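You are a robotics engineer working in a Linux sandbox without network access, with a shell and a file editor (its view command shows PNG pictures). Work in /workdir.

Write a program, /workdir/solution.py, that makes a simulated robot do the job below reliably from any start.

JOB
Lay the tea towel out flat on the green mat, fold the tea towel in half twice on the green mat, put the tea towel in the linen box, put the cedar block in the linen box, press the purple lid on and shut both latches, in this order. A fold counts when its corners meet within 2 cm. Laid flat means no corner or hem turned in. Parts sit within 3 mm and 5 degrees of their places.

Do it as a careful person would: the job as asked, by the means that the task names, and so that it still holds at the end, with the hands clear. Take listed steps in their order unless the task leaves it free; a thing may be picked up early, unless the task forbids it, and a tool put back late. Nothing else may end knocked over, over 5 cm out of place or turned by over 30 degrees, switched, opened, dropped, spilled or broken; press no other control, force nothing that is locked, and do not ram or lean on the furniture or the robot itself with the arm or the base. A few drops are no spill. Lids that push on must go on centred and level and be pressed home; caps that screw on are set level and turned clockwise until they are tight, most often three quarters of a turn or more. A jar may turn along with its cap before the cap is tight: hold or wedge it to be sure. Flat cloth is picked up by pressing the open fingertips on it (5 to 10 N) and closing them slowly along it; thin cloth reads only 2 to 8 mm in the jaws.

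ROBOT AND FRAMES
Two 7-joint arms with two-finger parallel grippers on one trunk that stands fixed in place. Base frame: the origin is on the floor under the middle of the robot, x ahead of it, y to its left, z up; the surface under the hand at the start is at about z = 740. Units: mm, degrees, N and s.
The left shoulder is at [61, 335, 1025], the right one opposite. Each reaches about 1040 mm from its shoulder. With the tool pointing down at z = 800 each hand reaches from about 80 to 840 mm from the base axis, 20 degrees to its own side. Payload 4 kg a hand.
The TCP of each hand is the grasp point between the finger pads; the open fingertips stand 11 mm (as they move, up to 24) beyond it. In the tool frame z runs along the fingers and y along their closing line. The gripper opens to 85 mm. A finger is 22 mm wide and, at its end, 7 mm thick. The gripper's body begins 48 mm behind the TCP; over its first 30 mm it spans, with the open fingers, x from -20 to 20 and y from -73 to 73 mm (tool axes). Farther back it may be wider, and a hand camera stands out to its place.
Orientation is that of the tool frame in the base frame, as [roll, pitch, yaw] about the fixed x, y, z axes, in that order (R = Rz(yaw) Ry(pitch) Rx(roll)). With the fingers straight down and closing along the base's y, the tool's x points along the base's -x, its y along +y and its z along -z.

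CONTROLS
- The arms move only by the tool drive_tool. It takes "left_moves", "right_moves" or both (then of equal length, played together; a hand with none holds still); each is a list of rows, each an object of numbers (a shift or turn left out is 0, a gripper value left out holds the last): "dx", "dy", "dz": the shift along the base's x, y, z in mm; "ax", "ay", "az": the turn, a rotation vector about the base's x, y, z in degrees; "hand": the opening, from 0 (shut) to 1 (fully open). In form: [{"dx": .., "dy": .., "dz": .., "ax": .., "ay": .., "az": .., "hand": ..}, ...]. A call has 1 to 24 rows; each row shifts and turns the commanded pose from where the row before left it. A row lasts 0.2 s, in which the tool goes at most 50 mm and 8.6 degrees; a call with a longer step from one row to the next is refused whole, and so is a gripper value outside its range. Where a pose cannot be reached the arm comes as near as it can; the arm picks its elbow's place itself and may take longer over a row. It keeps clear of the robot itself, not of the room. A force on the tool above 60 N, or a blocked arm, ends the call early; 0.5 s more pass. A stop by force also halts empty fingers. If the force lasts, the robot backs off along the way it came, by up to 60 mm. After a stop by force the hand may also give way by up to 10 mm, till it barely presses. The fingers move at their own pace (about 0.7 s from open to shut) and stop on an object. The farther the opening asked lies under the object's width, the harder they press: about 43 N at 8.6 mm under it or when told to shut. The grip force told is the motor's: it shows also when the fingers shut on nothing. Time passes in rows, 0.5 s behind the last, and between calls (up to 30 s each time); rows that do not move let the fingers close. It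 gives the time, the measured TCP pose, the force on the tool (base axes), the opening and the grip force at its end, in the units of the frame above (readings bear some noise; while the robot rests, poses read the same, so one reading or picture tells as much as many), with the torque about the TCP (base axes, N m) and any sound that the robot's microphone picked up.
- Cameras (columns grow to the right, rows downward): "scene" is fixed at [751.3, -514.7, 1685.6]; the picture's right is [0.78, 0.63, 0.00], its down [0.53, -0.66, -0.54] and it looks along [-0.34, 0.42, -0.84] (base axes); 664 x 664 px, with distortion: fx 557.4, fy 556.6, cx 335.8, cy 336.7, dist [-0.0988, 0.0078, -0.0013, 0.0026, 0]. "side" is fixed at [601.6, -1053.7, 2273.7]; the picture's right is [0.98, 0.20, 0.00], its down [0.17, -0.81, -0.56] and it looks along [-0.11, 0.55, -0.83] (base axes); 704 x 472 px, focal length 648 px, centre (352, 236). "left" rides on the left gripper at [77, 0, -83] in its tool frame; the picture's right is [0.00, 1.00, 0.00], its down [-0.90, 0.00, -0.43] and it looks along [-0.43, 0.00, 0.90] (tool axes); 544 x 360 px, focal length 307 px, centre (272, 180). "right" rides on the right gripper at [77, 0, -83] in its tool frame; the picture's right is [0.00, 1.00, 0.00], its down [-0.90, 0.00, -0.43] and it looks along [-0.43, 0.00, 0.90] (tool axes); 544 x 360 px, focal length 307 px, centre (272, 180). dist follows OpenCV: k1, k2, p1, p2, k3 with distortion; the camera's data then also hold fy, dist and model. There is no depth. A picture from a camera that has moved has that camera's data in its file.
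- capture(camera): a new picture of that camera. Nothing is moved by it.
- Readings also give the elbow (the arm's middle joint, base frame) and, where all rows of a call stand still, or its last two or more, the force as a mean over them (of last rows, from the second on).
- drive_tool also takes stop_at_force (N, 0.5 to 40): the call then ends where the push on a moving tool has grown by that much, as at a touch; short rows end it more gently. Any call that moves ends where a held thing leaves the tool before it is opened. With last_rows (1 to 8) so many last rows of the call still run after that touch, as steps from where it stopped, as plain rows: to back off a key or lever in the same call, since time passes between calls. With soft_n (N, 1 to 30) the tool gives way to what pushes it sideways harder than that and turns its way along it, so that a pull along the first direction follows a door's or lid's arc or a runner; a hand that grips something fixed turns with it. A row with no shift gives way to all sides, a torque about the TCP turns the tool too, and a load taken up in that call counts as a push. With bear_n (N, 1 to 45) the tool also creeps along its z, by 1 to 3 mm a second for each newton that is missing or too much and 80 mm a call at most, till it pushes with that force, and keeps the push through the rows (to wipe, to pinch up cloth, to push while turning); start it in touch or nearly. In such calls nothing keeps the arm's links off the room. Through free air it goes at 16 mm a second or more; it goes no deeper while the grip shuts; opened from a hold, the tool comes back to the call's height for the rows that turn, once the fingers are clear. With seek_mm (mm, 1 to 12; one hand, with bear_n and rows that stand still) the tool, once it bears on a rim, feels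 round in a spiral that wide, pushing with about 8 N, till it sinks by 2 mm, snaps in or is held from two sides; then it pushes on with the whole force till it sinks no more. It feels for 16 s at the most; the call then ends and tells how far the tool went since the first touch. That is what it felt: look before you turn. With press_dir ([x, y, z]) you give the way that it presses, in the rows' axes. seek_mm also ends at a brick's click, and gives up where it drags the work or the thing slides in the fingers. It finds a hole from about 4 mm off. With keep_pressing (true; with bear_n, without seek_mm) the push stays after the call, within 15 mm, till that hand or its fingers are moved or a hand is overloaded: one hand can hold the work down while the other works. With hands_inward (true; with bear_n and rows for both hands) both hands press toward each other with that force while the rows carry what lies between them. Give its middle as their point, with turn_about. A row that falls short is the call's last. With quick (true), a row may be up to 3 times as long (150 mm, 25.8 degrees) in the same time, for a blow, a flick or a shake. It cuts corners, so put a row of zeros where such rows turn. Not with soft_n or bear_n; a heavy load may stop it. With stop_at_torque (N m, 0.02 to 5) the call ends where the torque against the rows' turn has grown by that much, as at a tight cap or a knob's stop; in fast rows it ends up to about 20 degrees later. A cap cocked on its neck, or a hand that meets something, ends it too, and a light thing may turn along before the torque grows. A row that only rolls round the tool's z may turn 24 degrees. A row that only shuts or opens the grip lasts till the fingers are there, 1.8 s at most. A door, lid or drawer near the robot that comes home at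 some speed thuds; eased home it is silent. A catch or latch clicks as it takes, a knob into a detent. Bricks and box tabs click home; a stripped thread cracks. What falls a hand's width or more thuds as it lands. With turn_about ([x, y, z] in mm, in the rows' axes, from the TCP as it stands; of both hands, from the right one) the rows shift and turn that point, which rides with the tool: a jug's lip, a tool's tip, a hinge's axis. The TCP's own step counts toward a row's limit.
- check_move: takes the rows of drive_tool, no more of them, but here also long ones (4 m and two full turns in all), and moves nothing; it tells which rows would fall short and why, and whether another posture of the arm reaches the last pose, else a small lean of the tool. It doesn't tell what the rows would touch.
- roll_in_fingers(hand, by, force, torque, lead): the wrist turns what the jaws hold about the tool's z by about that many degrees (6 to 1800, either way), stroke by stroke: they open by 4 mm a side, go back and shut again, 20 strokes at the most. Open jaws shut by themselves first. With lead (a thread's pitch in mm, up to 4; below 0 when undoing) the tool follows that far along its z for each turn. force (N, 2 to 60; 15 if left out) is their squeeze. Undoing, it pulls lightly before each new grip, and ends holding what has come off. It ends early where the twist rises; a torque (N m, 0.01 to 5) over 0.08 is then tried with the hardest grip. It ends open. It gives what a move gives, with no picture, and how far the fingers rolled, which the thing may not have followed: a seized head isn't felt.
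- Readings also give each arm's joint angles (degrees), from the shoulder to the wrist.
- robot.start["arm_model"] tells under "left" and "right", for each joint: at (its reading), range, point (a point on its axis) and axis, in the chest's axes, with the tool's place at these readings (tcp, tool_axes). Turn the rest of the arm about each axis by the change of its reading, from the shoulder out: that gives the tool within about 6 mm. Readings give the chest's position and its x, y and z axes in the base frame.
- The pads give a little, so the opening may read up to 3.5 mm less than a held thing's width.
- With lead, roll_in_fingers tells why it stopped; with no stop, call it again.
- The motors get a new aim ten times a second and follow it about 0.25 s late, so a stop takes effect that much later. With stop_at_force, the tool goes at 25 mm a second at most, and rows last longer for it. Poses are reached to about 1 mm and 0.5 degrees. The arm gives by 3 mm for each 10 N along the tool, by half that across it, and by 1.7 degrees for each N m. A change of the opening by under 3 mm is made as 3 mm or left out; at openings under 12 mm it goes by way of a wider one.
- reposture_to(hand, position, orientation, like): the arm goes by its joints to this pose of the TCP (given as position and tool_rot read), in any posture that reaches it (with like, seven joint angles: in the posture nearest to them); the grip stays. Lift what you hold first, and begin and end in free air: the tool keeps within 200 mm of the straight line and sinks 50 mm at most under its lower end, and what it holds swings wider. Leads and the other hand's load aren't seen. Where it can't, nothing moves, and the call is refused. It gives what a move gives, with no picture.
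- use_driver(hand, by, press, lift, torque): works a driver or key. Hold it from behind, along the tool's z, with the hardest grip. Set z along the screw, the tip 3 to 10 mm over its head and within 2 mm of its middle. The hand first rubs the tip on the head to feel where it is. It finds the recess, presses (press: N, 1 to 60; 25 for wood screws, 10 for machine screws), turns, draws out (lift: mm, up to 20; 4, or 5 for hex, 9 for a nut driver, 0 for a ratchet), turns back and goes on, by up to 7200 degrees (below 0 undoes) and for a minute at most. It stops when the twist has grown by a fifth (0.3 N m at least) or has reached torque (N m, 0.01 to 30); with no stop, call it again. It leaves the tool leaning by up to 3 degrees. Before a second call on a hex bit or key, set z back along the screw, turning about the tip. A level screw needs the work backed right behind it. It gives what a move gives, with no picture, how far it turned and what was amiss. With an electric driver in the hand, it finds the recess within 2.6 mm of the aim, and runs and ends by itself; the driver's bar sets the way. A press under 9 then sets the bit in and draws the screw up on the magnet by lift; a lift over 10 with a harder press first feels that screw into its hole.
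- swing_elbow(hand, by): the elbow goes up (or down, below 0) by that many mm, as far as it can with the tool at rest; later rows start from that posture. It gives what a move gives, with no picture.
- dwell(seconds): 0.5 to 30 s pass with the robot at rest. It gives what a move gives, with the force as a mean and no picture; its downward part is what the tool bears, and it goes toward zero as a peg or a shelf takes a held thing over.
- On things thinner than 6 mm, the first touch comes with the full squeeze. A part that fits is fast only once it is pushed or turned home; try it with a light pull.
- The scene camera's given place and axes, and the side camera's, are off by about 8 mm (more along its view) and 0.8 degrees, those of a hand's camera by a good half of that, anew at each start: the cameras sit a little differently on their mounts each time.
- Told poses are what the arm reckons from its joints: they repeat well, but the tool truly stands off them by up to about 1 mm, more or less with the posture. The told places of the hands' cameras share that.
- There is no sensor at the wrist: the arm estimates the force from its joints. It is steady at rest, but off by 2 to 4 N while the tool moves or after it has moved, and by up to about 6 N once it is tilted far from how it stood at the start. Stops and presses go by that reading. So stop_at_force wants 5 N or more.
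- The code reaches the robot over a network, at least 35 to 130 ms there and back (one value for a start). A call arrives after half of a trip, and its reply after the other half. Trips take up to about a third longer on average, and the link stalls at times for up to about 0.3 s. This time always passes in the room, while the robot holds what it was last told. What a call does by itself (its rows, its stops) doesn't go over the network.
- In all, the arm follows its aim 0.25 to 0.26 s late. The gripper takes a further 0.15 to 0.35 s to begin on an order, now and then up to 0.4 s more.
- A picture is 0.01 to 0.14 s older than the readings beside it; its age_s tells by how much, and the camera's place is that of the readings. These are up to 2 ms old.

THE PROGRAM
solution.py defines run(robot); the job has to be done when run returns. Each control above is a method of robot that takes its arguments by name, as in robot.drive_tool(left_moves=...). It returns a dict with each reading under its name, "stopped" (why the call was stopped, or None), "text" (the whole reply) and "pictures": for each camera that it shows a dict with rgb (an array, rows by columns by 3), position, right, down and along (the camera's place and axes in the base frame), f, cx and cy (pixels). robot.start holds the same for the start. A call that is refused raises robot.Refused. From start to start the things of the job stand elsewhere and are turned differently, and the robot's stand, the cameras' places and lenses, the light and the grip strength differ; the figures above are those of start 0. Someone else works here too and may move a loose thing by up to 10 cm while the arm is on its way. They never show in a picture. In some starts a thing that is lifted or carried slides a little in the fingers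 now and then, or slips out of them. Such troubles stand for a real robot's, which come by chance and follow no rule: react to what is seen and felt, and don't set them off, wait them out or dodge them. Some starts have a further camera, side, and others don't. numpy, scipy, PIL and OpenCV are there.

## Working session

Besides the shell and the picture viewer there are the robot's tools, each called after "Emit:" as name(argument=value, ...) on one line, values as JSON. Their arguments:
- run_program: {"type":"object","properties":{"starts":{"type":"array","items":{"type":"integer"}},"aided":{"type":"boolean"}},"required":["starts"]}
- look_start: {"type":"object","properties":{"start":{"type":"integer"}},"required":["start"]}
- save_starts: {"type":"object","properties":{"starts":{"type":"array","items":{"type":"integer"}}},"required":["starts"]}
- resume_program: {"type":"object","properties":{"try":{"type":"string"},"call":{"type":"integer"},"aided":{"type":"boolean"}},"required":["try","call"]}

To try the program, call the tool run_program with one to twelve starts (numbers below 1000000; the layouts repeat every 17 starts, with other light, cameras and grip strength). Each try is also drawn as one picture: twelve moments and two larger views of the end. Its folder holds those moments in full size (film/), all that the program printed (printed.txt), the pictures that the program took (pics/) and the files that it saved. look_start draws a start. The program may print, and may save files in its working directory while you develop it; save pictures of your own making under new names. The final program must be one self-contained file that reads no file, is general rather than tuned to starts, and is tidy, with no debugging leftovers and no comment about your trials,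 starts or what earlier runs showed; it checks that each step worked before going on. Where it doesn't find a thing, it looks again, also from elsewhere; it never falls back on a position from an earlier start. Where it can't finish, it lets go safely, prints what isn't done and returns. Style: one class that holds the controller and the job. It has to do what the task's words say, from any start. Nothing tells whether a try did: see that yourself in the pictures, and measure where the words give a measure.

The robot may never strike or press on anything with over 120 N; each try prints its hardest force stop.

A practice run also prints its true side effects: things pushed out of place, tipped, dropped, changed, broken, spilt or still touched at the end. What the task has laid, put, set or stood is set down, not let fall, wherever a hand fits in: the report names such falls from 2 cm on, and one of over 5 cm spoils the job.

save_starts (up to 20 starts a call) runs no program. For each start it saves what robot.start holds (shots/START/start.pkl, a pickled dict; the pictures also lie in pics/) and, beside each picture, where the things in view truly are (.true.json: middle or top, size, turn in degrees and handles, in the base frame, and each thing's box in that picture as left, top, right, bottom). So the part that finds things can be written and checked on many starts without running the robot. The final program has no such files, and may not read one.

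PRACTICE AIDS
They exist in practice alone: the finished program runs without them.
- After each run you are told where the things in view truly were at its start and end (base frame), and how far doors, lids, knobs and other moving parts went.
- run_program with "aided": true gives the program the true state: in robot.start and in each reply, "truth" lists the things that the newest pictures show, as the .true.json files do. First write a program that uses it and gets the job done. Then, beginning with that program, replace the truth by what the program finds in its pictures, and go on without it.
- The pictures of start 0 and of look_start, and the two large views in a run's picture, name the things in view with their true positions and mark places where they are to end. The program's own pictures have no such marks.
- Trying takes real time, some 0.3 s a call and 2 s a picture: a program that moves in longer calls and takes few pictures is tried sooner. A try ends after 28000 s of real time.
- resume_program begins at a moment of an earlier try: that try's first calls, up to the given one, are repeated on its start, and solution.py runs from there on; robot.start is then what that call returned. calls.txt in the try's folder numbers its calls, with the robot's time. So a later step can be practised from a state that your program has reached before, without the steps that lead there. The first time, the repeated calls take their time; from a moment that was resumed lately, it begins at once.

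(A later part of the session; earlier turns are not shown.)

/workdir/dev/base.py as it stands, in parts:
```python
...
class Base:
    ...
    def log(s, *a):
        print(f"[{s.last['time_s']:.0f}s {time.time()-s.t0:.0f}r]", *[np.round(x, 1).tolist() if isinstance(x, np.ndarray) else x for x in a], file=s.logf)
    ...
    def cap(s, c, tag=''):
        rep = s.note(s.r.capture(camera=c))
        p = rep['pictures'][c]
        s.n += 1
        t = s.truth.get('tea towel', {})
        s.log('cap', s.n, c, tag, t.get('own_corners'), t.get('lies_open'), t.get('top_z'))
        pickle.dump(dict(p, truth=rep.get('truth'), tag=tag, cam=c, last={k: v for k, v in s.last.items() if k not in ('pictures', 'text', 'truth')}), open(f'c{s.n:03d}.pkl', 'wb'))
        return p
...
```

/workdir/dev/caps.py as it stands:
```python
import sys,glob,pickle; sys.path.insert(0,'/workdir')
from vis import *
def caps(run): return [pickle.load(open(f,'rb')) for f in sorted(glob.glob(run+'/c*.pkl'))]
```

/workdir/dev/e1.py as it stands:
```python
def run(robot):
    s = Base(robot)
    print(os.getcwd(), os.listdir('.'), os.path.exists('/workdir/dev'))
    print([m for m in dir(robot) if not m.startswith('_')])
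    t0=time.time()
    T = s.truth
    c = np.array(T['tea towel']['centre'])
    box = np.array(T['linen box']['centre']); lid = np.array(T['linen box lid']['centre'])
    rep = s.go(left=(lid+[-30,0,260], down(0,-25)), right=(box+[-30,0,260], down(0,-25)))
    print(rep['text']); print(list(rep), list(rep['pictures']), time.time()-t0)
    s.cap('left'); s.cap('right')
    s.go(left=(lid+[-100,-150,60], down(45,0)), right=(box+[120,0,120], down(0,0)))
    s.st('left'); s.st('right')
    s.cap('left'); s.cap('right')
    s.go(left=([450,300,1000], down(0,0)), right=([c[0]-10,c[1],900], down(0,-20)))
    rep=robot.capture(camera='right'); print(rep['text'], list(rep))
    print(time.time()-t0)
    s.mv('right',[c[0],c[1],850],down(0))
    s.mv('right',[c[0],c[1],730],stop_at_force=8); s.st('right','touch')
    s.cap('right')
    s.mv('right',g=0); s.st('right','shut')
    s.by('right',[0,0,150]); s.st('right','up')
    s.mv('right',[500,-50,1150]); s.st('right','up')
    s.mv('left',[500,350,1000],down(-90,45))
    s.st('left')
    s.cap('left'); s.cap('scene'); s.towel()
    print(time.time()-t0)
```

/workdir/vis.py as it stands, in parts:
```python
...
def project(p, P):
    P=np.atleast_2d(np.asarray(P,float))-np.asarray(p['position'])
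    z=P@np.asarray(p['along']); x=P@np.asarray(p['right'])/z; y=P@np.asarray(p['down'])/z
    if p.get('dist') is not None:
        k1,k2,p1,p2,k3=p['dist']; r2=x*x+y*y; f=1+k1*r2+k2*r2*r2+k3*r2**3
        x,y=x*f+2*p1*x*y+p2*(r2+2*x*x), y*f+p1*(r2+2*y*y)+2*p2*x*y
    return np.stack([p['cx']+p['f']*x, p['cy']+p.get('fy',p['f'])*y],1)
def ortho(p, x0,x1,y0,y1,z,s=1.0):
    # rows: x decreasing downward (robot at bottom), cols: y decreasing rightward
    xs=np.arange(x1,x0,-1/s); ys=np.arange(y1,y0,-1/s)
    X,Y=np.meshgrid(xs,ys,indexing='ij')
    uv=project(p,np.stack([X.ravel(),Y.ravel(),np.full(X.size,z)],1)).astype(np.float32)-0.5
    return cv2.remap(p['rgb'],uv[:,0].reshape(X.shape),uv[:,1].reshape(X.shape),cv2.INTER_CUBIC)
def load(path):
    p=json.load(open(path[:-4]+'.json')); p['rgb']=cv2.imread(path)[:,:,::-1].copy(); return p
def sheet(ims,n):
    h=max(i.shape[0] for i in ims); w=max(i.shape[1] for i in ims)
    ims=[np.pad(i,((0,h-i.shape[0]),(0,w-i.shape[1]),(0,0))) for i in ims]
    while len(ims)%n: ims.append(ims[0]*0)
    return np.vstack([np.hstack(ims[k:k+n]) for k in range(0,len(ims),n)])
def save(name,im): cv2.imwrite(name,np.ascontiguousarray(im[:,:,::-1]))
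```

```bash
cd /workdir; cat > dev/sh.py <<'E'
import sys; sys.path.insert(0,'/workdir/dev')
from caps import *
run,cam=sys.argv[1],sys.argv[2]; sc=float(sys.argv[3]) if len(sys.argv)>3 else 1
n=int(sys.argv[4]) if len(sys.argv)>4 else 4
ims=[]
for r in sorted(glob.glob(f'runs/{run}*')):
    for i,c in enumerate(caps(r)):
        if c['cam'] in cam.split(',') or c['tag'] in cam.split(','):
            im=cv2.resize(c['rgb'],None,fx=sc,fy=sc,interpolation=cv2.INTER_AREA)
            for t in c['truth'] or []:
                if t['name']=='tea towel':
                    for k,q in enumerate(project(c,t['own_corners'])*sc):
                        cv2.putText(im,str(k),(int(q[0])-3,int(q[1])+3),0,.4,(255,0,0),1)
            cv2.putText(im,f"{r.split('start')[1]}:{i+1} {c['tag']}",(3,14),0,.5,(255,255,0),1); ims.append(im)
save('v/a.png',sheet(ims,n))
E
python3 dev/sh.py 004 left 0.8; cut -c1-230 runs/004_start14/log.txt
```

```text
[7s 13r] touch left p=[753.0, 66.7, 764.7] F=[0.6, -0.8, 0.9] w=40.5 g=0.8 j=[15, 75, -25, 29, 26, 72, 160] [-8.5, 5.6, -2.2] stopped in row 1 (left hand): the force on the tool changed 
[11s 25r] pinched left p=[754.7, 64.9, 766.3] F=[0.0, -1.2, 6.4] w=0.0 g=19.8 j=[15, 75, -25, 28, 25, 72, 160] [-8.3, 5.8, -2.5] 
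[13s 30r] SHORT left [724.7, 64.9, 886.3, -8.3, 5.8, -2.5] [723.5, 66.1, 877.4, -8.3, 5.5, -2.2] [14.9, 63.8, -26.5, 34.8, 24.6, 78.6, 158.4] 
[16s 33r] hang left p=[530.5, -130.2, 1234.7] F=[-0.4, -0.8, 0.5] w=0.0 g=19.8 j=[36, 37, -29, 26, 23, 92, 138] [-8.7, 18.5, -18.1] 
[16s 35r] cap 1 scene hang [[758.0, 94.0, 742.0], [748.0, -57.0, 742.0], [824.0, -142.0, 741.0], [860.0, 45.0, 741.0]] 0.22 810.0
[27s 47r] SHORT left [542.9, -20.0, 1082.4, 0.0, -15.5, -0.0] [533.7, -1.9, 1060.9, -0.9, -13.9, -0.2] [29.1, 54.0, -11.4, 20.3, 0.9, 117.4, 144.4] 
[27s 49r] cap 2 left A [[758.0, 94.0, 742.0], [748.0, -57.0, 742.0], [824.0, -142.0, 741.0], [860.0, 45.0, 741.0]] 0.22 810.0
[33s 57r] touch left p=[768.6, 72.5, 766.7] F=[0.3, 0.2, 1.3] w=45.1 g=0.1 j=[20, 73, 3, 29, -3, 68, 71] [90.0, 7.8, -2.6] stopped in row 1 (left hand): the force on the tool changed 
[41s 81r] pinched left p=[769.7, 71.4, 765.8] F=[-1.8, 1.0, 7.4] w=0.0 g=10.5 j=[20, 73, 3, 28, -3, 69, 71] [89.9, 7.9, -2.6] 
[42s 84r] SHORT left [769.7, 111.4, 825.8, 89.9, 7.9, -2.6] [768.6, 112.3, 819.4, 89.9, 7.6, -2.7] [17.4, 67.6, 2.6, 33.3, -3.0, 71.1, 74.3] 
[42s 86r] cap 3 scene  [[774.0, 95.0, 741.0], [748.0, -57.0, 742.0], [824.0, -142.0, 741.0], [861.0, 45.0, 741.0]] 0.22 810.0
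[47s 95r] SHORT right [769.4, -51.2, 776.0, -90.0, 9.3, 3.7] [771.2, -50.8, 784.8, -89.4, 10.1, 5.7] [16.4, 72.0, -18.2, 32.5, 17.1, 65.4, 64.5] 
[48s 100r] touch right p=[771.0, -51.0, 780.6] F=[3.2, 0.1, 0.9] w=44.8 g=0.0 j=[16, 72, -18, 32, 16, 65, 64] [-89.4, 10.0, 5.9] stopped in row 1 (right hand): the force on the tool changed
[56s 128r] pinched right p=[776.8, -51.1, 774.6] F=[4.2, -2.4, 7.5] w=6.5 g=19.8 j=[16, 73, -18, 32, 17, 64, 65] [-89.2, 10.6, 6.2] 
[58s 136r] SHORT right [776.8, -51.1, 874.6, -89.2, 10.6, 6.2] [774.1, -51.5, 867.8, -89.7, 9.6, 6.6] [17.0, 69.5, -18.8, 22.6, 15.4, 77.5, 66.5] 
[60s 147r]  left p=[641.6, 144.8, 1055.4] F=[0.6, 0.4, -0.1] w=0.0 g=10.5 j=[18, 44, 1, 37, 0, 97, 72] [89.8, 0.4, 0.2] 
[60s 147r]  right p=[638.5, -182.0, 1051.7] F=[0.6, 0.4, -0.5] w=4.9 g=31.8 j=[8, 43, -19, 42, 14, 95, 69] [-89.7, 0.3, -0.8] 
[60s 149r] cap 4 scene hang2 [[594.0, -142.0, 843.0], [554.0, -222.0, 928.0], [610.0, -264.0, 979.0], [693.0, -160.0, 873.0]] 0.12 1053.0
[64s 167r] SHORT right [380.0, -185.0, 770.0, -90.0, 0.0, 0.0] [384.3, -182.7, 776.9, -90.2, 0.8, -0.2] [14.6, 34.5, -13.6, 123.6, 21.0, 23.4, 44.6] 
[68s 183r] SHORT right [384.3, -182.7, 858.7, -90.2, 0.9, -0.2] [381.1, -185.0, 850.1, -90.2, 0.0, 0.1] [7.6, 25.0, -21.6, 119.8, 14.6, 37.6, 50.9] 
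[72s 186r] SHORT left [542.9, -20.0, 1082.4, 0.0, -15.5, -0.0] [528.8, -6.2, 1061.5, 7.4, -13.9, 0.2] [29.6, 53.6, -12.1, 21.1, 1.5, 117.1, 135.4] 
[72s 187r] cap 5 left B0 [[476.0, -130.0, 744.0], [415.0, -226.0, 744.0], [406.0, -286.0, 741.0], [546.0, -156.0, 749.0]] 0.21 791.0
[77s 198r] touch left p=[521.0, -161.4, 768.9] F=[0.4, 0.5, 2.7] w=45.6 g=0.0 j=[48, 65, 5, 47, -5, 67, 46] [89.9, -0.1, -0.2] stopped in row 1 (left hand): the force on the tool changed 
[80s 215r] pinched left p=[521.1, -162.2, 772.0] F=[-0.4, 0.1, 7.8] w=5.9 g=14.2 j=[48, 65, 5, 47, -5, 67, 45] [90.1, 0.2, -0.3] 
[82s 230r] cap 6 scene  [[530.0, -76.0, 763.0], [415.0, -226.0, 744.0], [405.0, -266.0, 741.0], [523.0, -116.0, 800.0]] 0.19 820.0
[86s 268r] touch right p=[416.0, -243.4, 767.2] F=[1.7, -1.6, 1.9] w=45.1 g=0.9 j=[5, 36, -11, 121, 16, 22, 60] [-90.1, 0.4, 0.4] stopped in row 1 (right hand): the force on the tool changed
[94s 318r] pinched right p=[416.9, -242.2, 771.2] F=[1.5, 0.5, 7.4] w=6.8 g=6.7 j=[4, 35, -11, 121, 16, 24, 60] [-90.0, 0.0, 0.3] 
[98s 342r] SHORT left [640.0, 145.0, 1053.0, 90.0, 0.0, -0.0] [637.9, 137.3, 1054.5, 89.5, -0.2, -0.9] [19.3, 44.9, 4.7, 37.6, -4.2, 97.6, 73.9] 
[98s 342r] SHORT right [640.0, -185.0, 1053.0, -90.0, 0.0, 0.0] [639.4, -176.0, 1054.0, -89.1, 0.1, 0.8] [8.4, 43.8, -17.2, 41.6, 11.1, 95.5, 71.0] 
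[98s 342r]  left p=[637.9, 137.3, 1054.5] F=[0.1, -10.3, -0.4] w=5.1 g=32.0 j=[19, 44, 4, 37, -4, 97, 73] [89.5, -0.2, -0.9] 
[98s 342r]  right p=[639.4, -176.0, 1054.0] F=[2.3, 9.4, -1.4] w=3.2 g=32.2 j=[8, 43, -17, 41, 11, 95, 71] [-89.1, 0.1, 0.8] 
[98s 344r] cap 7 scene hang2 [[602.0, 162.0, 987.0], [643.0, -176.0, 976.0], [640.0, -191.0, 1029.0], [641.0, 142.0, 1028.0]] 0.25 1049.0
[102s 363r] SHORT left [380.0, 145.0, 770.0, 90.0, 0.0, -0.0] [387.5, 141.3, 774.5, 90.1, 1.0, -0.6] [31.2, 34.9, 2.0, 120.6, -2.8, 23.4, 62.8] 
[102s 363r] SHORT right [380.0, -185.0, 770.0, -90.0, 0.0, 0.0] [387.0, -180.9, 775.5, -89.9, 1.1, 0.9] [14.6, 34.5, -12.8, 123.7, 18.7, 22.1, 47.7] 
[104s 374r] SHORT right [387.0, -180.9, 775.5, -89.9, 1.1, 0.9] [389.1, -174.5, 777.5, -89.4, 1.4, 1.5] [14.4, 34.4, -13.6, 123.2, 18.5, 22.3, 47.9] 
[106s 377r] SHORT left [390.7, 137.1, 857.2, 89.9, 1.4, -1.5] [382.8, 152.7, 849.4, 90.4, 0.3, 0.7] [31.5, 24.6, 3.0, 117.6, -0.8, 37.9, 61.5] 
[106s 377r] SHORT right [389.1, -174.5, 857.5, -89.4, 1.4, 1.5] [381.9, -193.5, 849.5, -89.3, 1.6, 1.5] [5.9, 23.7, -21.0, 122.2, 13.5, 34.2, 54.5] 
[109s 380r] SHORT left [542.9, -20.0, 1082.4, 0.0, -15.5, -0.0] [528.9, -7.1, 1062.9, 7.0, -13.8, 0.1] [29.8, 53.7, -11.4, 20.5, 1.0, 117.5, 135.9] 
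[109s 380r] cap 8 left B1 [[430.0, 202.0, 744.0], [426.0, -177.0, 744.0], [391.0, -185.0, 746.0], [403.0, 136.0, 753.0]] 0.32 789.0
[115s 391r] touch left p=[425.4, 176.5, 766.4] F=[0.3, 0.5, 1.2] w=44.8 g=0.1 j=[26, 37, 5, 116, -7, 26, 74] [90.2, 0.1, -0.1] stopped in row 1 (left hand): the force on the tool changed 
[118s 400r] pinched left p=[424.1, 176.0, 768.4] F=[-3.1, 0.7, 6.7] w=2.4 g=31.9 j=[26, 37, 5, 116, -7, 26, 74] [89.9, 0.1, -0.2] 
[120s 405r] touch right p=[405.6, -159.4, 772.3] F=[0.6, -0.4, 0.6] w=44.8 g=0.6 j=[14, 37, -16, 117, 21, 27, 43] [-90.0, -0.0, 0.2] stopped in row 1 (right hand): the force on the tool changed
[124s 419r] pinched right p=[404.1, -160.6, 773.0] F=[-2.8, -1.5, 7.3] w=3.5 g=32.0 j=[14, 37, -16, 117, 21, 27, 44] [-89.8, -0.2, 0.3] 
[127s 433r]  left p=[640.4, 144.8, 1051.8] F=[0.6, 0.4, -1.3] w=2.4 g=31.7 j=[20, 44, 8, 38, -5, 97, 74] [90.0, -0.0, -0.1] 
[127s 433r]  right p=[640.5, -185.3, 1052.4] F=[0.4, 1.3, -1.4] w=3.2 g=32.2 j=[6, 44, -21, 41, 14, 96, 69] [-90.1, -0.1, 0.1] 
[127s 434r] cap 9 scene hang2 [[653.0, 167.0, 1031.0], [651.0, -193.0, 1011.0], [645.0, -222.0, 1026.0], [601.0, 71.0, 839.0]] 0.2 1048.0
[136s 457r] SHORT left [542.9, -20.0, 1082.4, 0.0, -15.5, -0.0] [528.4, -5.5, 1062.0, 7.4, -14.1, 0.1] [29.3, 53.8, -13.3, 20.8, 2.3, 117.4, 135.2] 
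[136s 459r] cap 10 left B2 [[374.0, 171.0, 766.0], [407.0, -191.0, 746.0], [350.0, -210.0, 757.0], [568.0, 88.0, 749.0]] 0.45 779.0
[136s 459r] done
```

View /workdir/v/a.png

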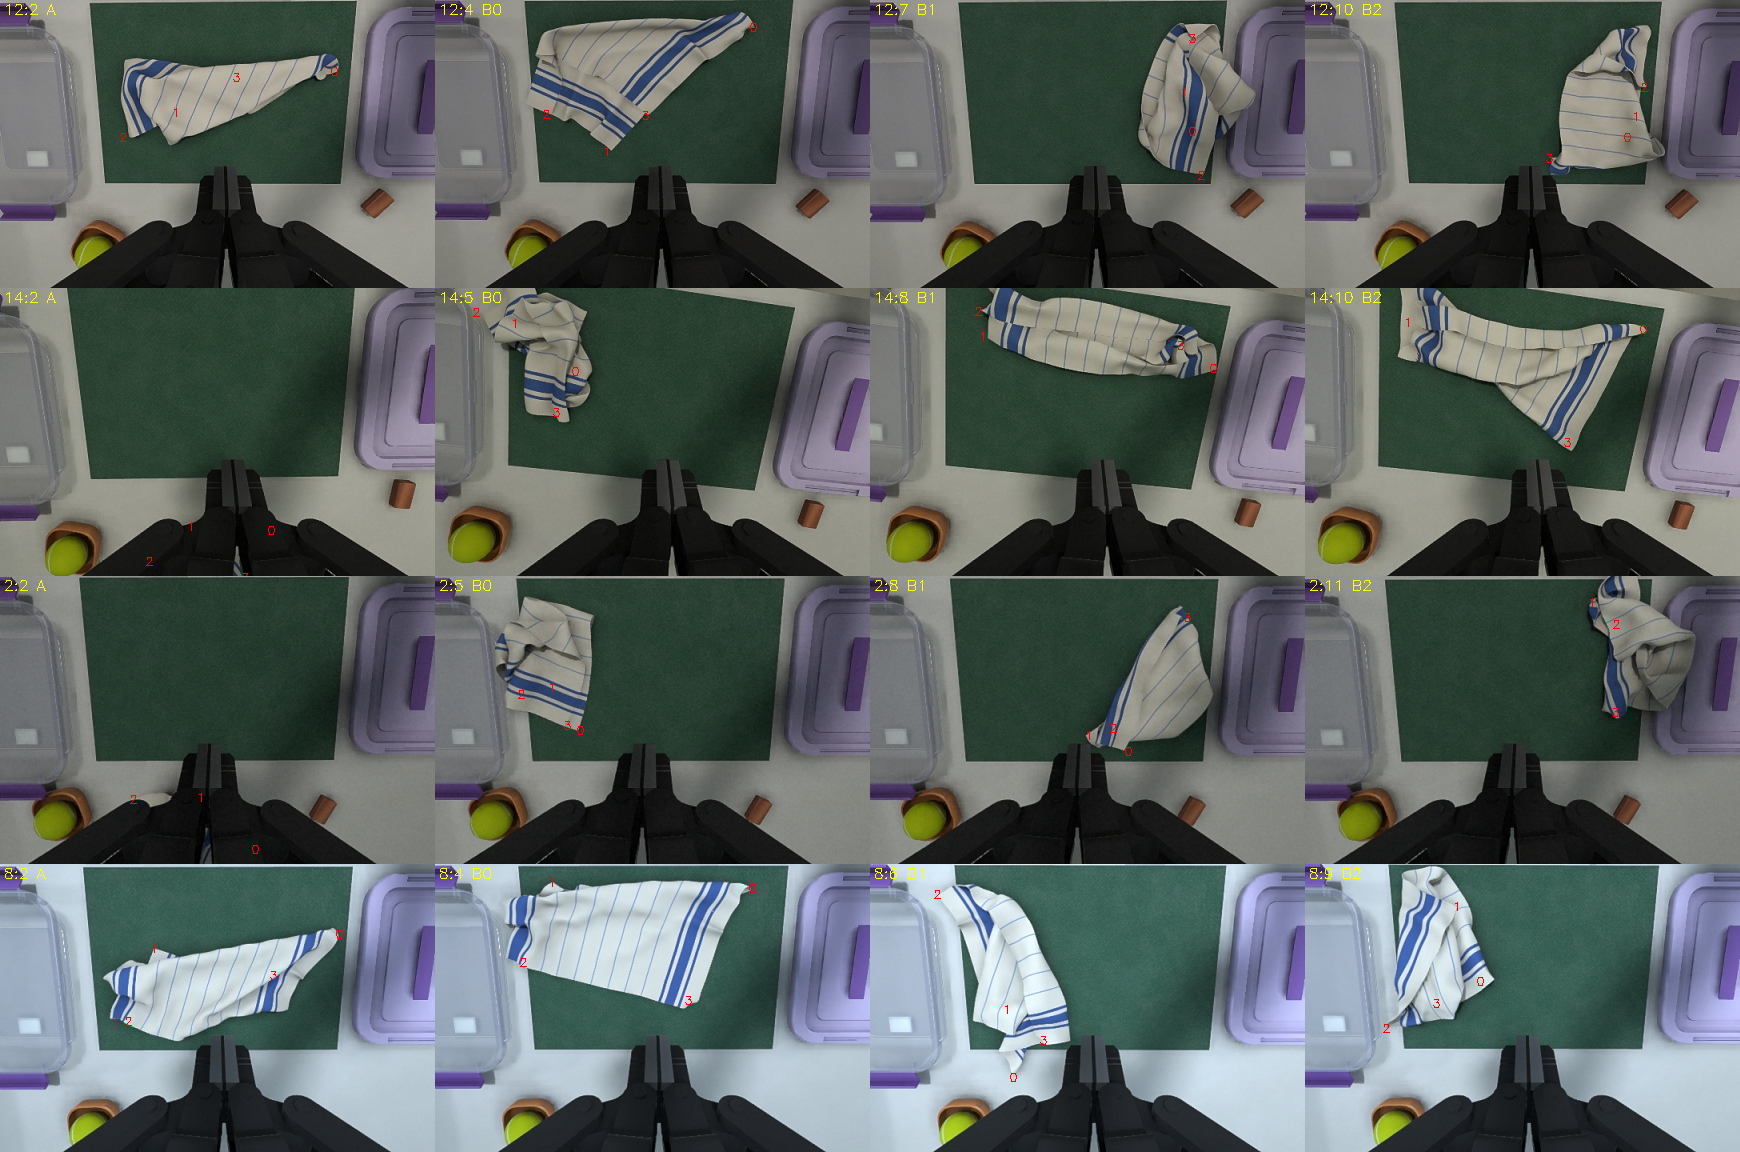

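```bash
cd /workdir; for s in 8 12 2; do echo == $s; grep -E "touch|pinched|cap|STOP" runs/004_start$s/log.txt | sed -e 's/j=\[[^]]*\]//; s/stopped in row 1.*changed//; s/\.0//g' | cut -c1-150 | head -$([ $s = 2 ] && echo 3 || echo 19); done; grep STOP runs/004_start2/log.txt runs/004_start12/log.txt | cut -c1-200
```

```text
== 8
[24s 26r] touch left p=[720.2, 95.4, 764.9] F=[-1.1, -0.1, 0.6] w=40.3 g=0.3  [156.5, 0.1, -0.3]  
[32s 51r] pinched left p=[721.3, 94.1, 766] F=[0.6, -0.8, 6.5] w=2.3 g=5.7  [156.4, 0.6, -0.4] 
[36s 69r] cap 1 scene hang [[483, -136, 1207], [424, -162, 838], [509, -173, 750], [431, -153, 996]] 0.1 1219
[48s 100r] cap 2 left A [[390, 188, 744], [413, -131, 748], [543, -186, 744], [460, 78, 744]] 0.44 784
[54s 110r] touch left p=[397.6, 163, 766.5] F=[-1.5, 1, 2.4] w=45.2 g=0.1  [90.1, -0, -0]  
[62s 131r] pinched left p=[401.9, 161.9, 768.5] F=[2.3, 0.3, 7.2] w=7.2 g=3.3  [90, 0.7, 0] 
[63s 137r] touch right p=[433.5, -115.5, 767.5] F=[-1.5, 0.5, 2.4] w=44.8 g=0.1  [-89.8, 0.2, 0.1] 
[66s 149r] pinched right p=[437.7, -113.5, 771.6] F=[0.9, 1.6, 8.3] w=7.6 g=18.6  [-90, 0.8, 0.6] 
[70s 166r] cap 3 scene hang2 [[587, 169, 1050], [587, -193, 1025], [582, -223, 916], [589, 42, 842]] 0.13 1051
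[81s 199r] cap 4 left B0 [[318, 145, 744], [310, -184, 754], [438, -247, 746], [506, 42, 744]] 0.59 774
[87s 208r] touch left p=[482, 31.7, 766.9] F=[-1, 1.8, 1.9] w=44.8 g=0.5  [90, 0.2, -0.3]  
[95s 237r] pinched left p=[485.5, 30.5, 769.1] F=[1.9, 0.8, 5.9] w=4.2 g=5  [90.2, 0.7, -0.3] 
[96s 244r] touch right p=[427.6, -223.7, 766.5] F=[-1.9, 0.3, 2.6] w=45.2 g=0  [-89.8, -0.1, -0.1] 
[100s 259r] pinched right p=[429.1, -222.9, 769.4] F=[-0.6, -1.8, 8.4] w=9.1 g=18.7  [-89.8, 0.2, 0] 
[103s 273r] STOP stopped in row 6 (left hand): the held thing left the tool; the commanded pose is now the measured one
[103s 275r] cap 5 scene hang2 [[645, -141, 749], [536, -219, 815], [630, -243, 997], [597, -166, 774]] 0.1 1037
[113s 303r] cap 6 left B1 [[650, -162, 751], [522, -167, 750], [330, -271, 752], [580, -106, 746]] 0.36 783
[118s 311r] touch left p=[623.9, -152.6, 769.3] F=[-1.1, 0.2, 2.7] w=45.6 g=0.6  [89.9, 4.4, -4]  
[126s 338r] pinched left p=[624.4, -153.7, 767.4] F=[-2.1, 1.2, 6.8] w=8 g=3.6  [89.8, 4.5, -4.1] 
== 12
[6s 10r] touch left p=[632.1, 158, 764.6] F=[-0.2, 2.4, 2.6] w=40.5 g=0  [-16.1, 0.4, -0.1]  
[10s 20r] pinched left p=[633.2, 156.9, 765.8] F=[-1.6, 3.7, 6.8] w=1.6 g=32.1  [-16.2, 0.5, -0.1] 
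[14s 37r] cap 1 scene hang [[432, -84, 1208], [444, -55, 854], [419, -148, 757], [450, -87, 955]] 09 1218
[23s 63r] cap 2 left A [[343, 229, 749], [414, -43, 744], [459, -139, 746], [353, 61, 745]] 0.33 791
[30s 75r] touch left p=[347.5, 203.4, 766.1] F=[-1.8, 2.1, 2.8] w=45.3 g=0.3  [89.9, -0.1, -0.2]  
[33s 86r] pinched left p=[345.7, 203.4, 768.6] F=[-5, 1.7, 7.3] w=3.2 g=28.1  [89.6, -0.4, 0.1] 
[35s 92r] touch right p=[438.2, -33.7, 768] F=[-0.3, 0.9, 1.6] w=44.9 g=1  [-90, -0, -0.1] 
[43s 122r] pinched right p=[439.6, -32.9, 769.9] F=[-1.6, 1.3, 7] w=5.5 g=4.4  [-89.9, 0.4, 0.1] 
[46s 140r] cap 3 scene hang2 [[543, 214, 1033], [531, -35, 820], [579, -189, 908], [549, 15, 897]] 0.17 1054
[58s 176r] cap 4 left B0 [[274, 193, 746], [487, -55, 744], [419, -160, 746], [420, 14, 744]] 0.46 776
[63s 185r] touch left p=[394.6, 5.2, 766.7] F=[0.3, 2.4, 1.7] w=45.5 g=0.8  [89.7, 0.1, -0]  
[72s 210r] pinched left p=[395.3, 4.5, 769.3] F=[-3, 1.8, 6.7] w=4.8 g=3.5  [90.1, 0.3, -0.4] 
[73s 218r] cap 5 scene  [[254, 214, 744], [463, 40, 744], [439, -133, 746], [396, 54, 800]] 0.45 821
[78s 236r] touch right p=[441.7, -101.3, 779.2] F=[-0.8, -0.2, 0] w=45.3 g=0.1  [-90.2, -0.1, 2.1] 
[81s 248r] pinched right p=[441.6, -100.1, 774.9] F=[0.5, 0.1, 6.9] w=0 g=25.7  [-89.8, -0.2, 2.6] 
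[84s 265r] cap 6 scene hang2 [[446, 220, 829], [568, 186, 937], [580, 131, 764], [542, 203, 1027]] 0.14 1046
[95s 300r] cap 7 left B1 [[448, 215, 744], [379, 195, 747], [529, 238, 746], [293, 199, 756]] 0.32 797
[100s 311r] touch left p=[422.7, 209.3, 769.9] F=[0.6, 2.8, 5.3] w=45.3 g=0.2  [89.8, -0.3, 0.3]  
[104s 324r] pinched left p=[423.3, 209.2, 771.1] F=[-1.5, 3.4, 5.7] w=2.1 g=30.2  [89.7, 0, 0.2] 
== 2
[9s 13r] touch left p=[755.2, 78.3, 767.1] F=[-0.1, 0.9, 2.3] w=40 g=0.2  [136.8, 5.9, -2.4]  
[13s 26r] pinched left p=[756, 76.8, 767.2] F=[-2.1, 1.2, 7] w=0 g=26  [136.6, 6, -2.2] 
[17s 34r] cap 1 scene hang [[786, 103, 742], [673, -4, 742], [677, -134, 741], [853, 23, 741]] 0.25 800
runs/004_start2/log.txt:[43s 81r] STOP stopped in row 2 (right hand): the force on the tool passed its limit at 60 N (the readings are from after the stop) (hand on the other arm); the commanded pose 
runs/004_start2/log.txt:[87s 238r] STOP stopped in row 4 (right hand): the force on the tool passed its limit at 60 N (the readings are from after the stop); the commanded pose is now the measured one
runs/004_start2/log.txt:[120s 350r] STOP stopped in row 3 (left hand): the force on the tool passed its limit at 64 N (the readings are from after the stop) (hand on the other arm); the commanded pose
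runs/004_start12/log.txt:[108s 343r] STOP stopped in row 15 (left hand): the force on the tool passed its limit at 78 N (the readings are from after the stop) (hand on the other arm); the commanded po
runs/004_start12/log.txt:[109s 348r] STOP stopped in row 4 (left hand): the force on the tool passed its limit at 78 N (the readings are from after the stop) (hand on the other arm); the commanded pos
```

```bash
cd /workdir; python3 -c "
import sys; sys.path.insert(0,'dev')
from caps import *
c=caps('runs/004_start8')[3]
im=ortho(c,290,540,-260,170,744,2.5)
c2=caps('runs/004_start12')[3]
im2=ortho(c2,250,500,-190,240,744,2.5)
a=np.vstack([im,im2])
for x in range(0,a.shape[1],125): cv2.line(a,(x,0),(x,10),(255,0,0),1)
save('v/a.png',a)
"
```

```text
(no output)
```

View /workdir/v/a.png

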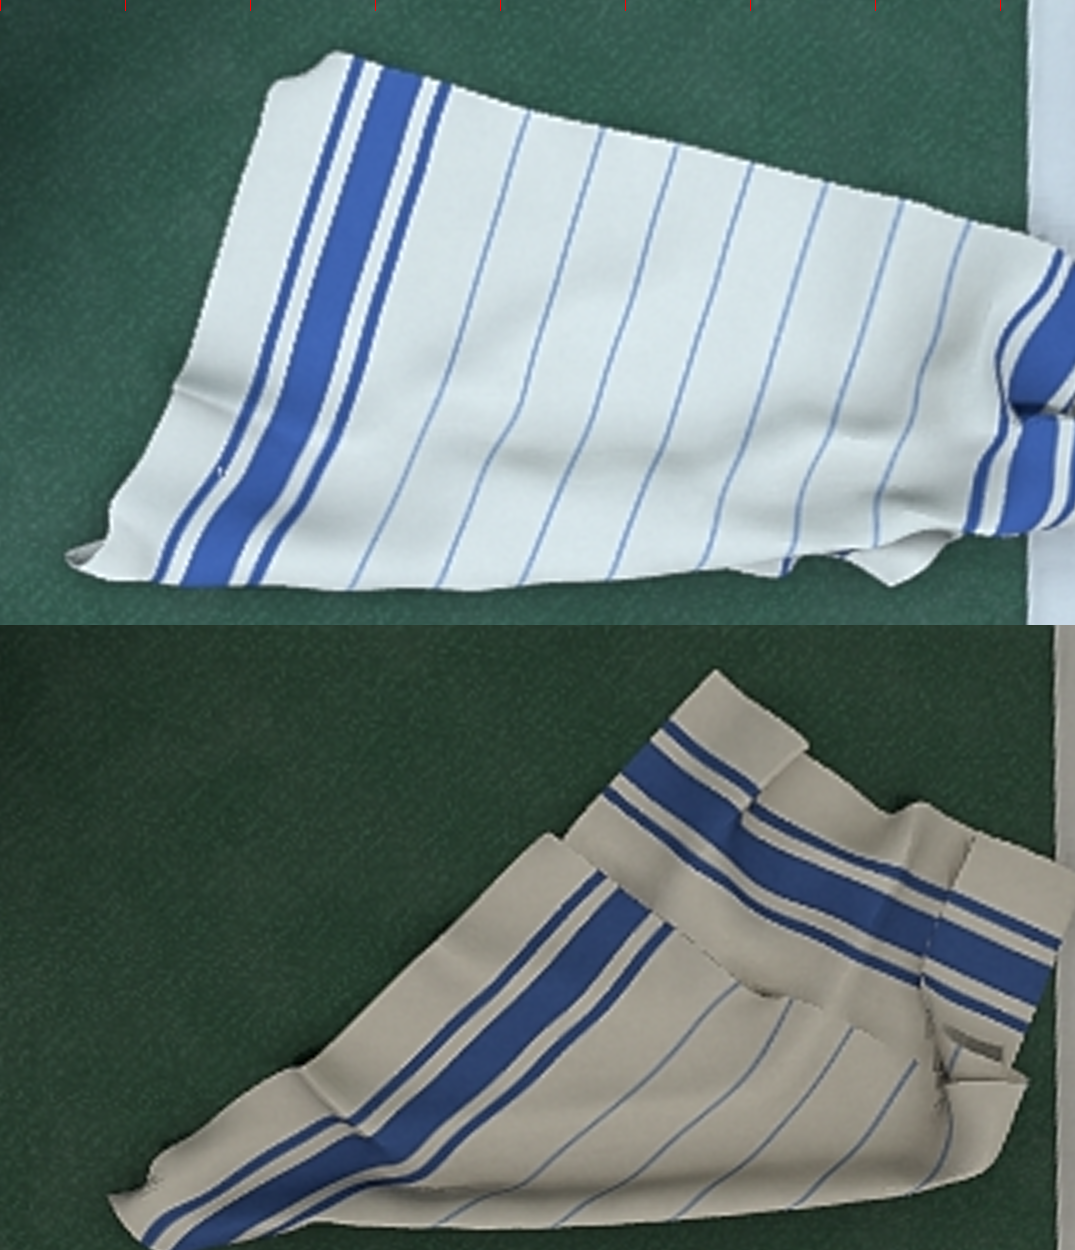

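```bash
cd /workdir
python3 -c "
import sys; sys.path.insert(0,'dev')
from caps import *
ims=[]
L=[load('runs/002_start0/pics/009_right.png'),load('runs/003_start7/pics/002_left.png'),load('runs/003_start12/pics/002_left.png')]
L+=[pickle.load(open(f'shots/{s}/start.pkl','rb'))['pictures']['left'] for s in (4,10,15)]
for p in L:
    f=cv2.GaussianBlur(p['rgb'].astype(np.float32),(0,0),1.2)
    w=np.log(f[...,0]+3)-np.log(f[...,2]+3)
    m=np.median(w[(f.sum(2)>250)&(abs(w)<.25)])
    g=np.clip(128+(w-m)*800,0,255).astype(np.uint8)
    ims.append(np.dstack([g]*3))
save('v/a.png',sheet(ims,3))
"
```

```text
(no output)
```

View /workdir/v/a.png

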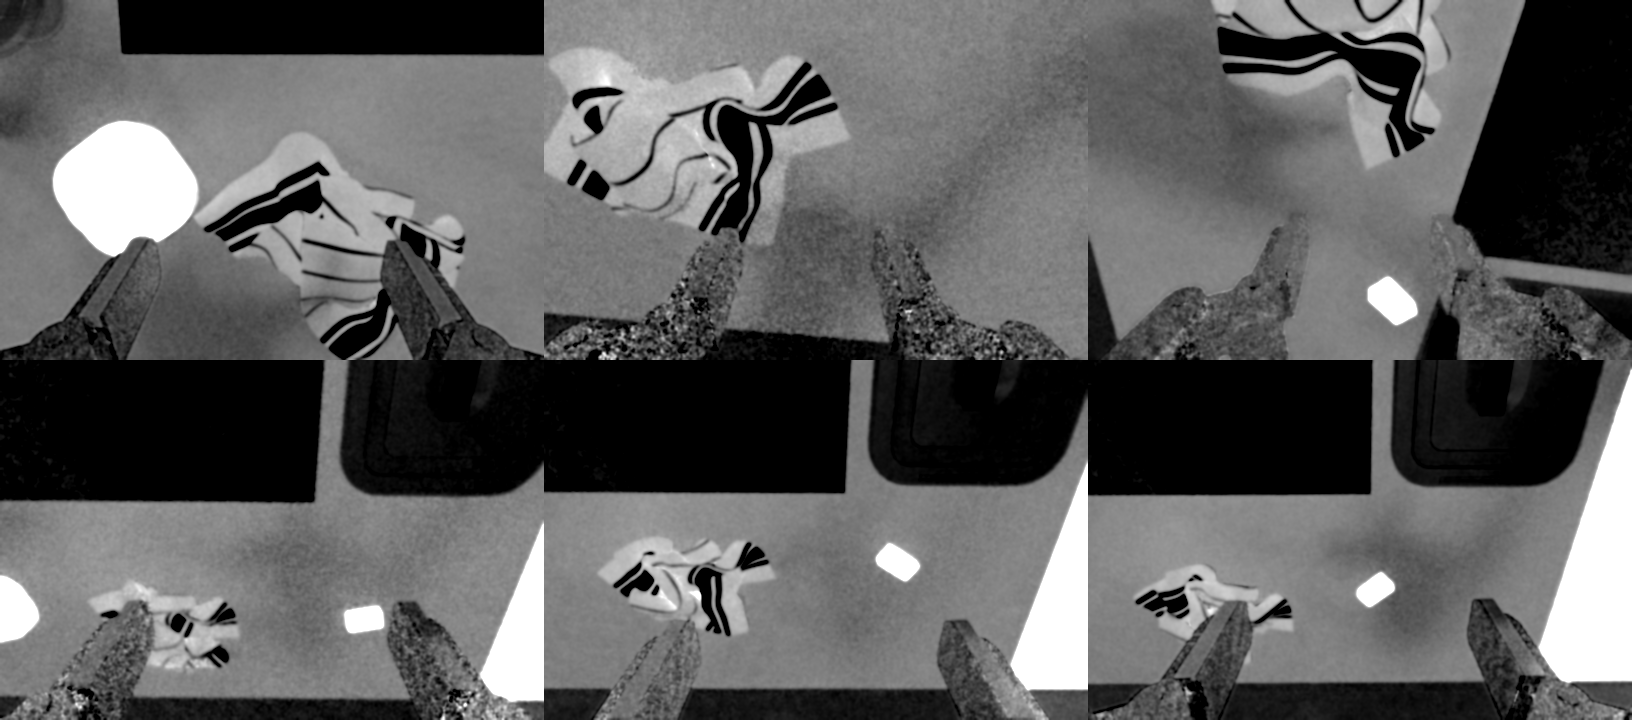

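```bash
cd /workdir; cat > dev/col.py <<'E'
import sys; sys.path.insert(0,'/workdir/dev')
from caps import *
def feats(p):
    f=np.log(cv2.GaussianBlur(p['rgb'].astype(np.float32),(0,0),0.8)+4)
    return np.dstack([f[...,0]-f[...,2], f[...,1]-(f[...,0]+f[...,2])/2, f.mean(2)])
import collections
out=collections.defaultdict(list)
for s in range(17):
    d=pickle.load(open(f'shots/{s}/start.pkl','rb'))
    th={}
    for f in sorted(glob.glob(f'shots/{s}/pics/*.true.json')):
        for t in json.load(open(f))['things']: th.setdefault(t['name']+('T' if 'top' in t else ''),t)
    M=np.array(th['green matT']['top'])
    for cam in ('left','right'):
        p=d['pictures'][cam]; F=feats(p)
        def at(P):
            u,v=project(p,P)[0]
            if 5<u<539 and 5<v<215: return np.median(F[int(v)-1:int(v)+2,int(u)-1:int(u)+2].reshape(-1,3),0)
        tab=[at(M+[175,y,-3]) for y in (-200,-150,150,200,260)]; tab=[t for t in tab if t is not None]
        if not tab: continue
        tab=np.median(tab,0); out['table'].append(tab)
        for n,P in dict(mat=M+[120,0,0],mat2=M+[120,120,0],lid=M+[80,358+30,10],handle=M+[45,358,35],latch=M+[35+170,-348,38],block=np.array(th['cedar block']['centre'])+[0,0,9],ball=np.array(th.get('tennis ball',{'centre':[0,0,0]})['centre']),box=M+[90,-348,0]).items():
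            a=at(P)
            if a is not None: out[n].append(a-tab)
        w=F[:215].reshape(-1,3)-tab
        b=w[(w[:,0]<-.5)&(abs(w[:,1])<.12)&(w[:,2]>-1.3)]
        if len(b)>50: out['blue'].append(np.median(b,0))
for k,v in out.items(): print(k,len(v),np.round(np.percentile(v,[5,50,95],axis=0).T,2).tolist())
E
python3 dev/col.py
```

```text
table 23 [[-0.13, -0.04, 0.07], [-0.0, 0.03, 0.05], [4.5, 4.77, 5.01]]
mat 23 [[-0.23, -0.19, -0.17], [0.24, 0.27, 0.28], [-0.98, -0.82, -0.53]]
mat2 19 [[-0.23, -0.2, -0.18], [0.24, 0.27, 0.31], [-1.01, -0.81, -0.6]]
lid 11 [[-0.17, -0.15, -0.13], [-0.15, -0.15, -0.14], [-0.05, 0.08, 0.38]]
handle 11 [[-0.3, -0.27, -0.12], [-0.46, -0.45, -0.13], [-0.42, -0.2, 0.21]]
box 12 [[-0.09, -0.08, -0.06], [-0.03, -0.03, -0.01], [-0.24, -0.14, 0.1]]
latch 8 [[-0.4, -0.36, -0.34], [-0.62, -0.56, -0.5], [-1.57, -1.33, -0.97]]
blue 12 [[-0.78, -0.57, -0.52], [-0.08, 0.05, 0.06], [-0.94, -0.9, -0.31]]
block 3 [[0.71, 0.74, 0.74], [-0.06, -0.06, -0.06], [-0.98, -0.57, -0.41]]
```

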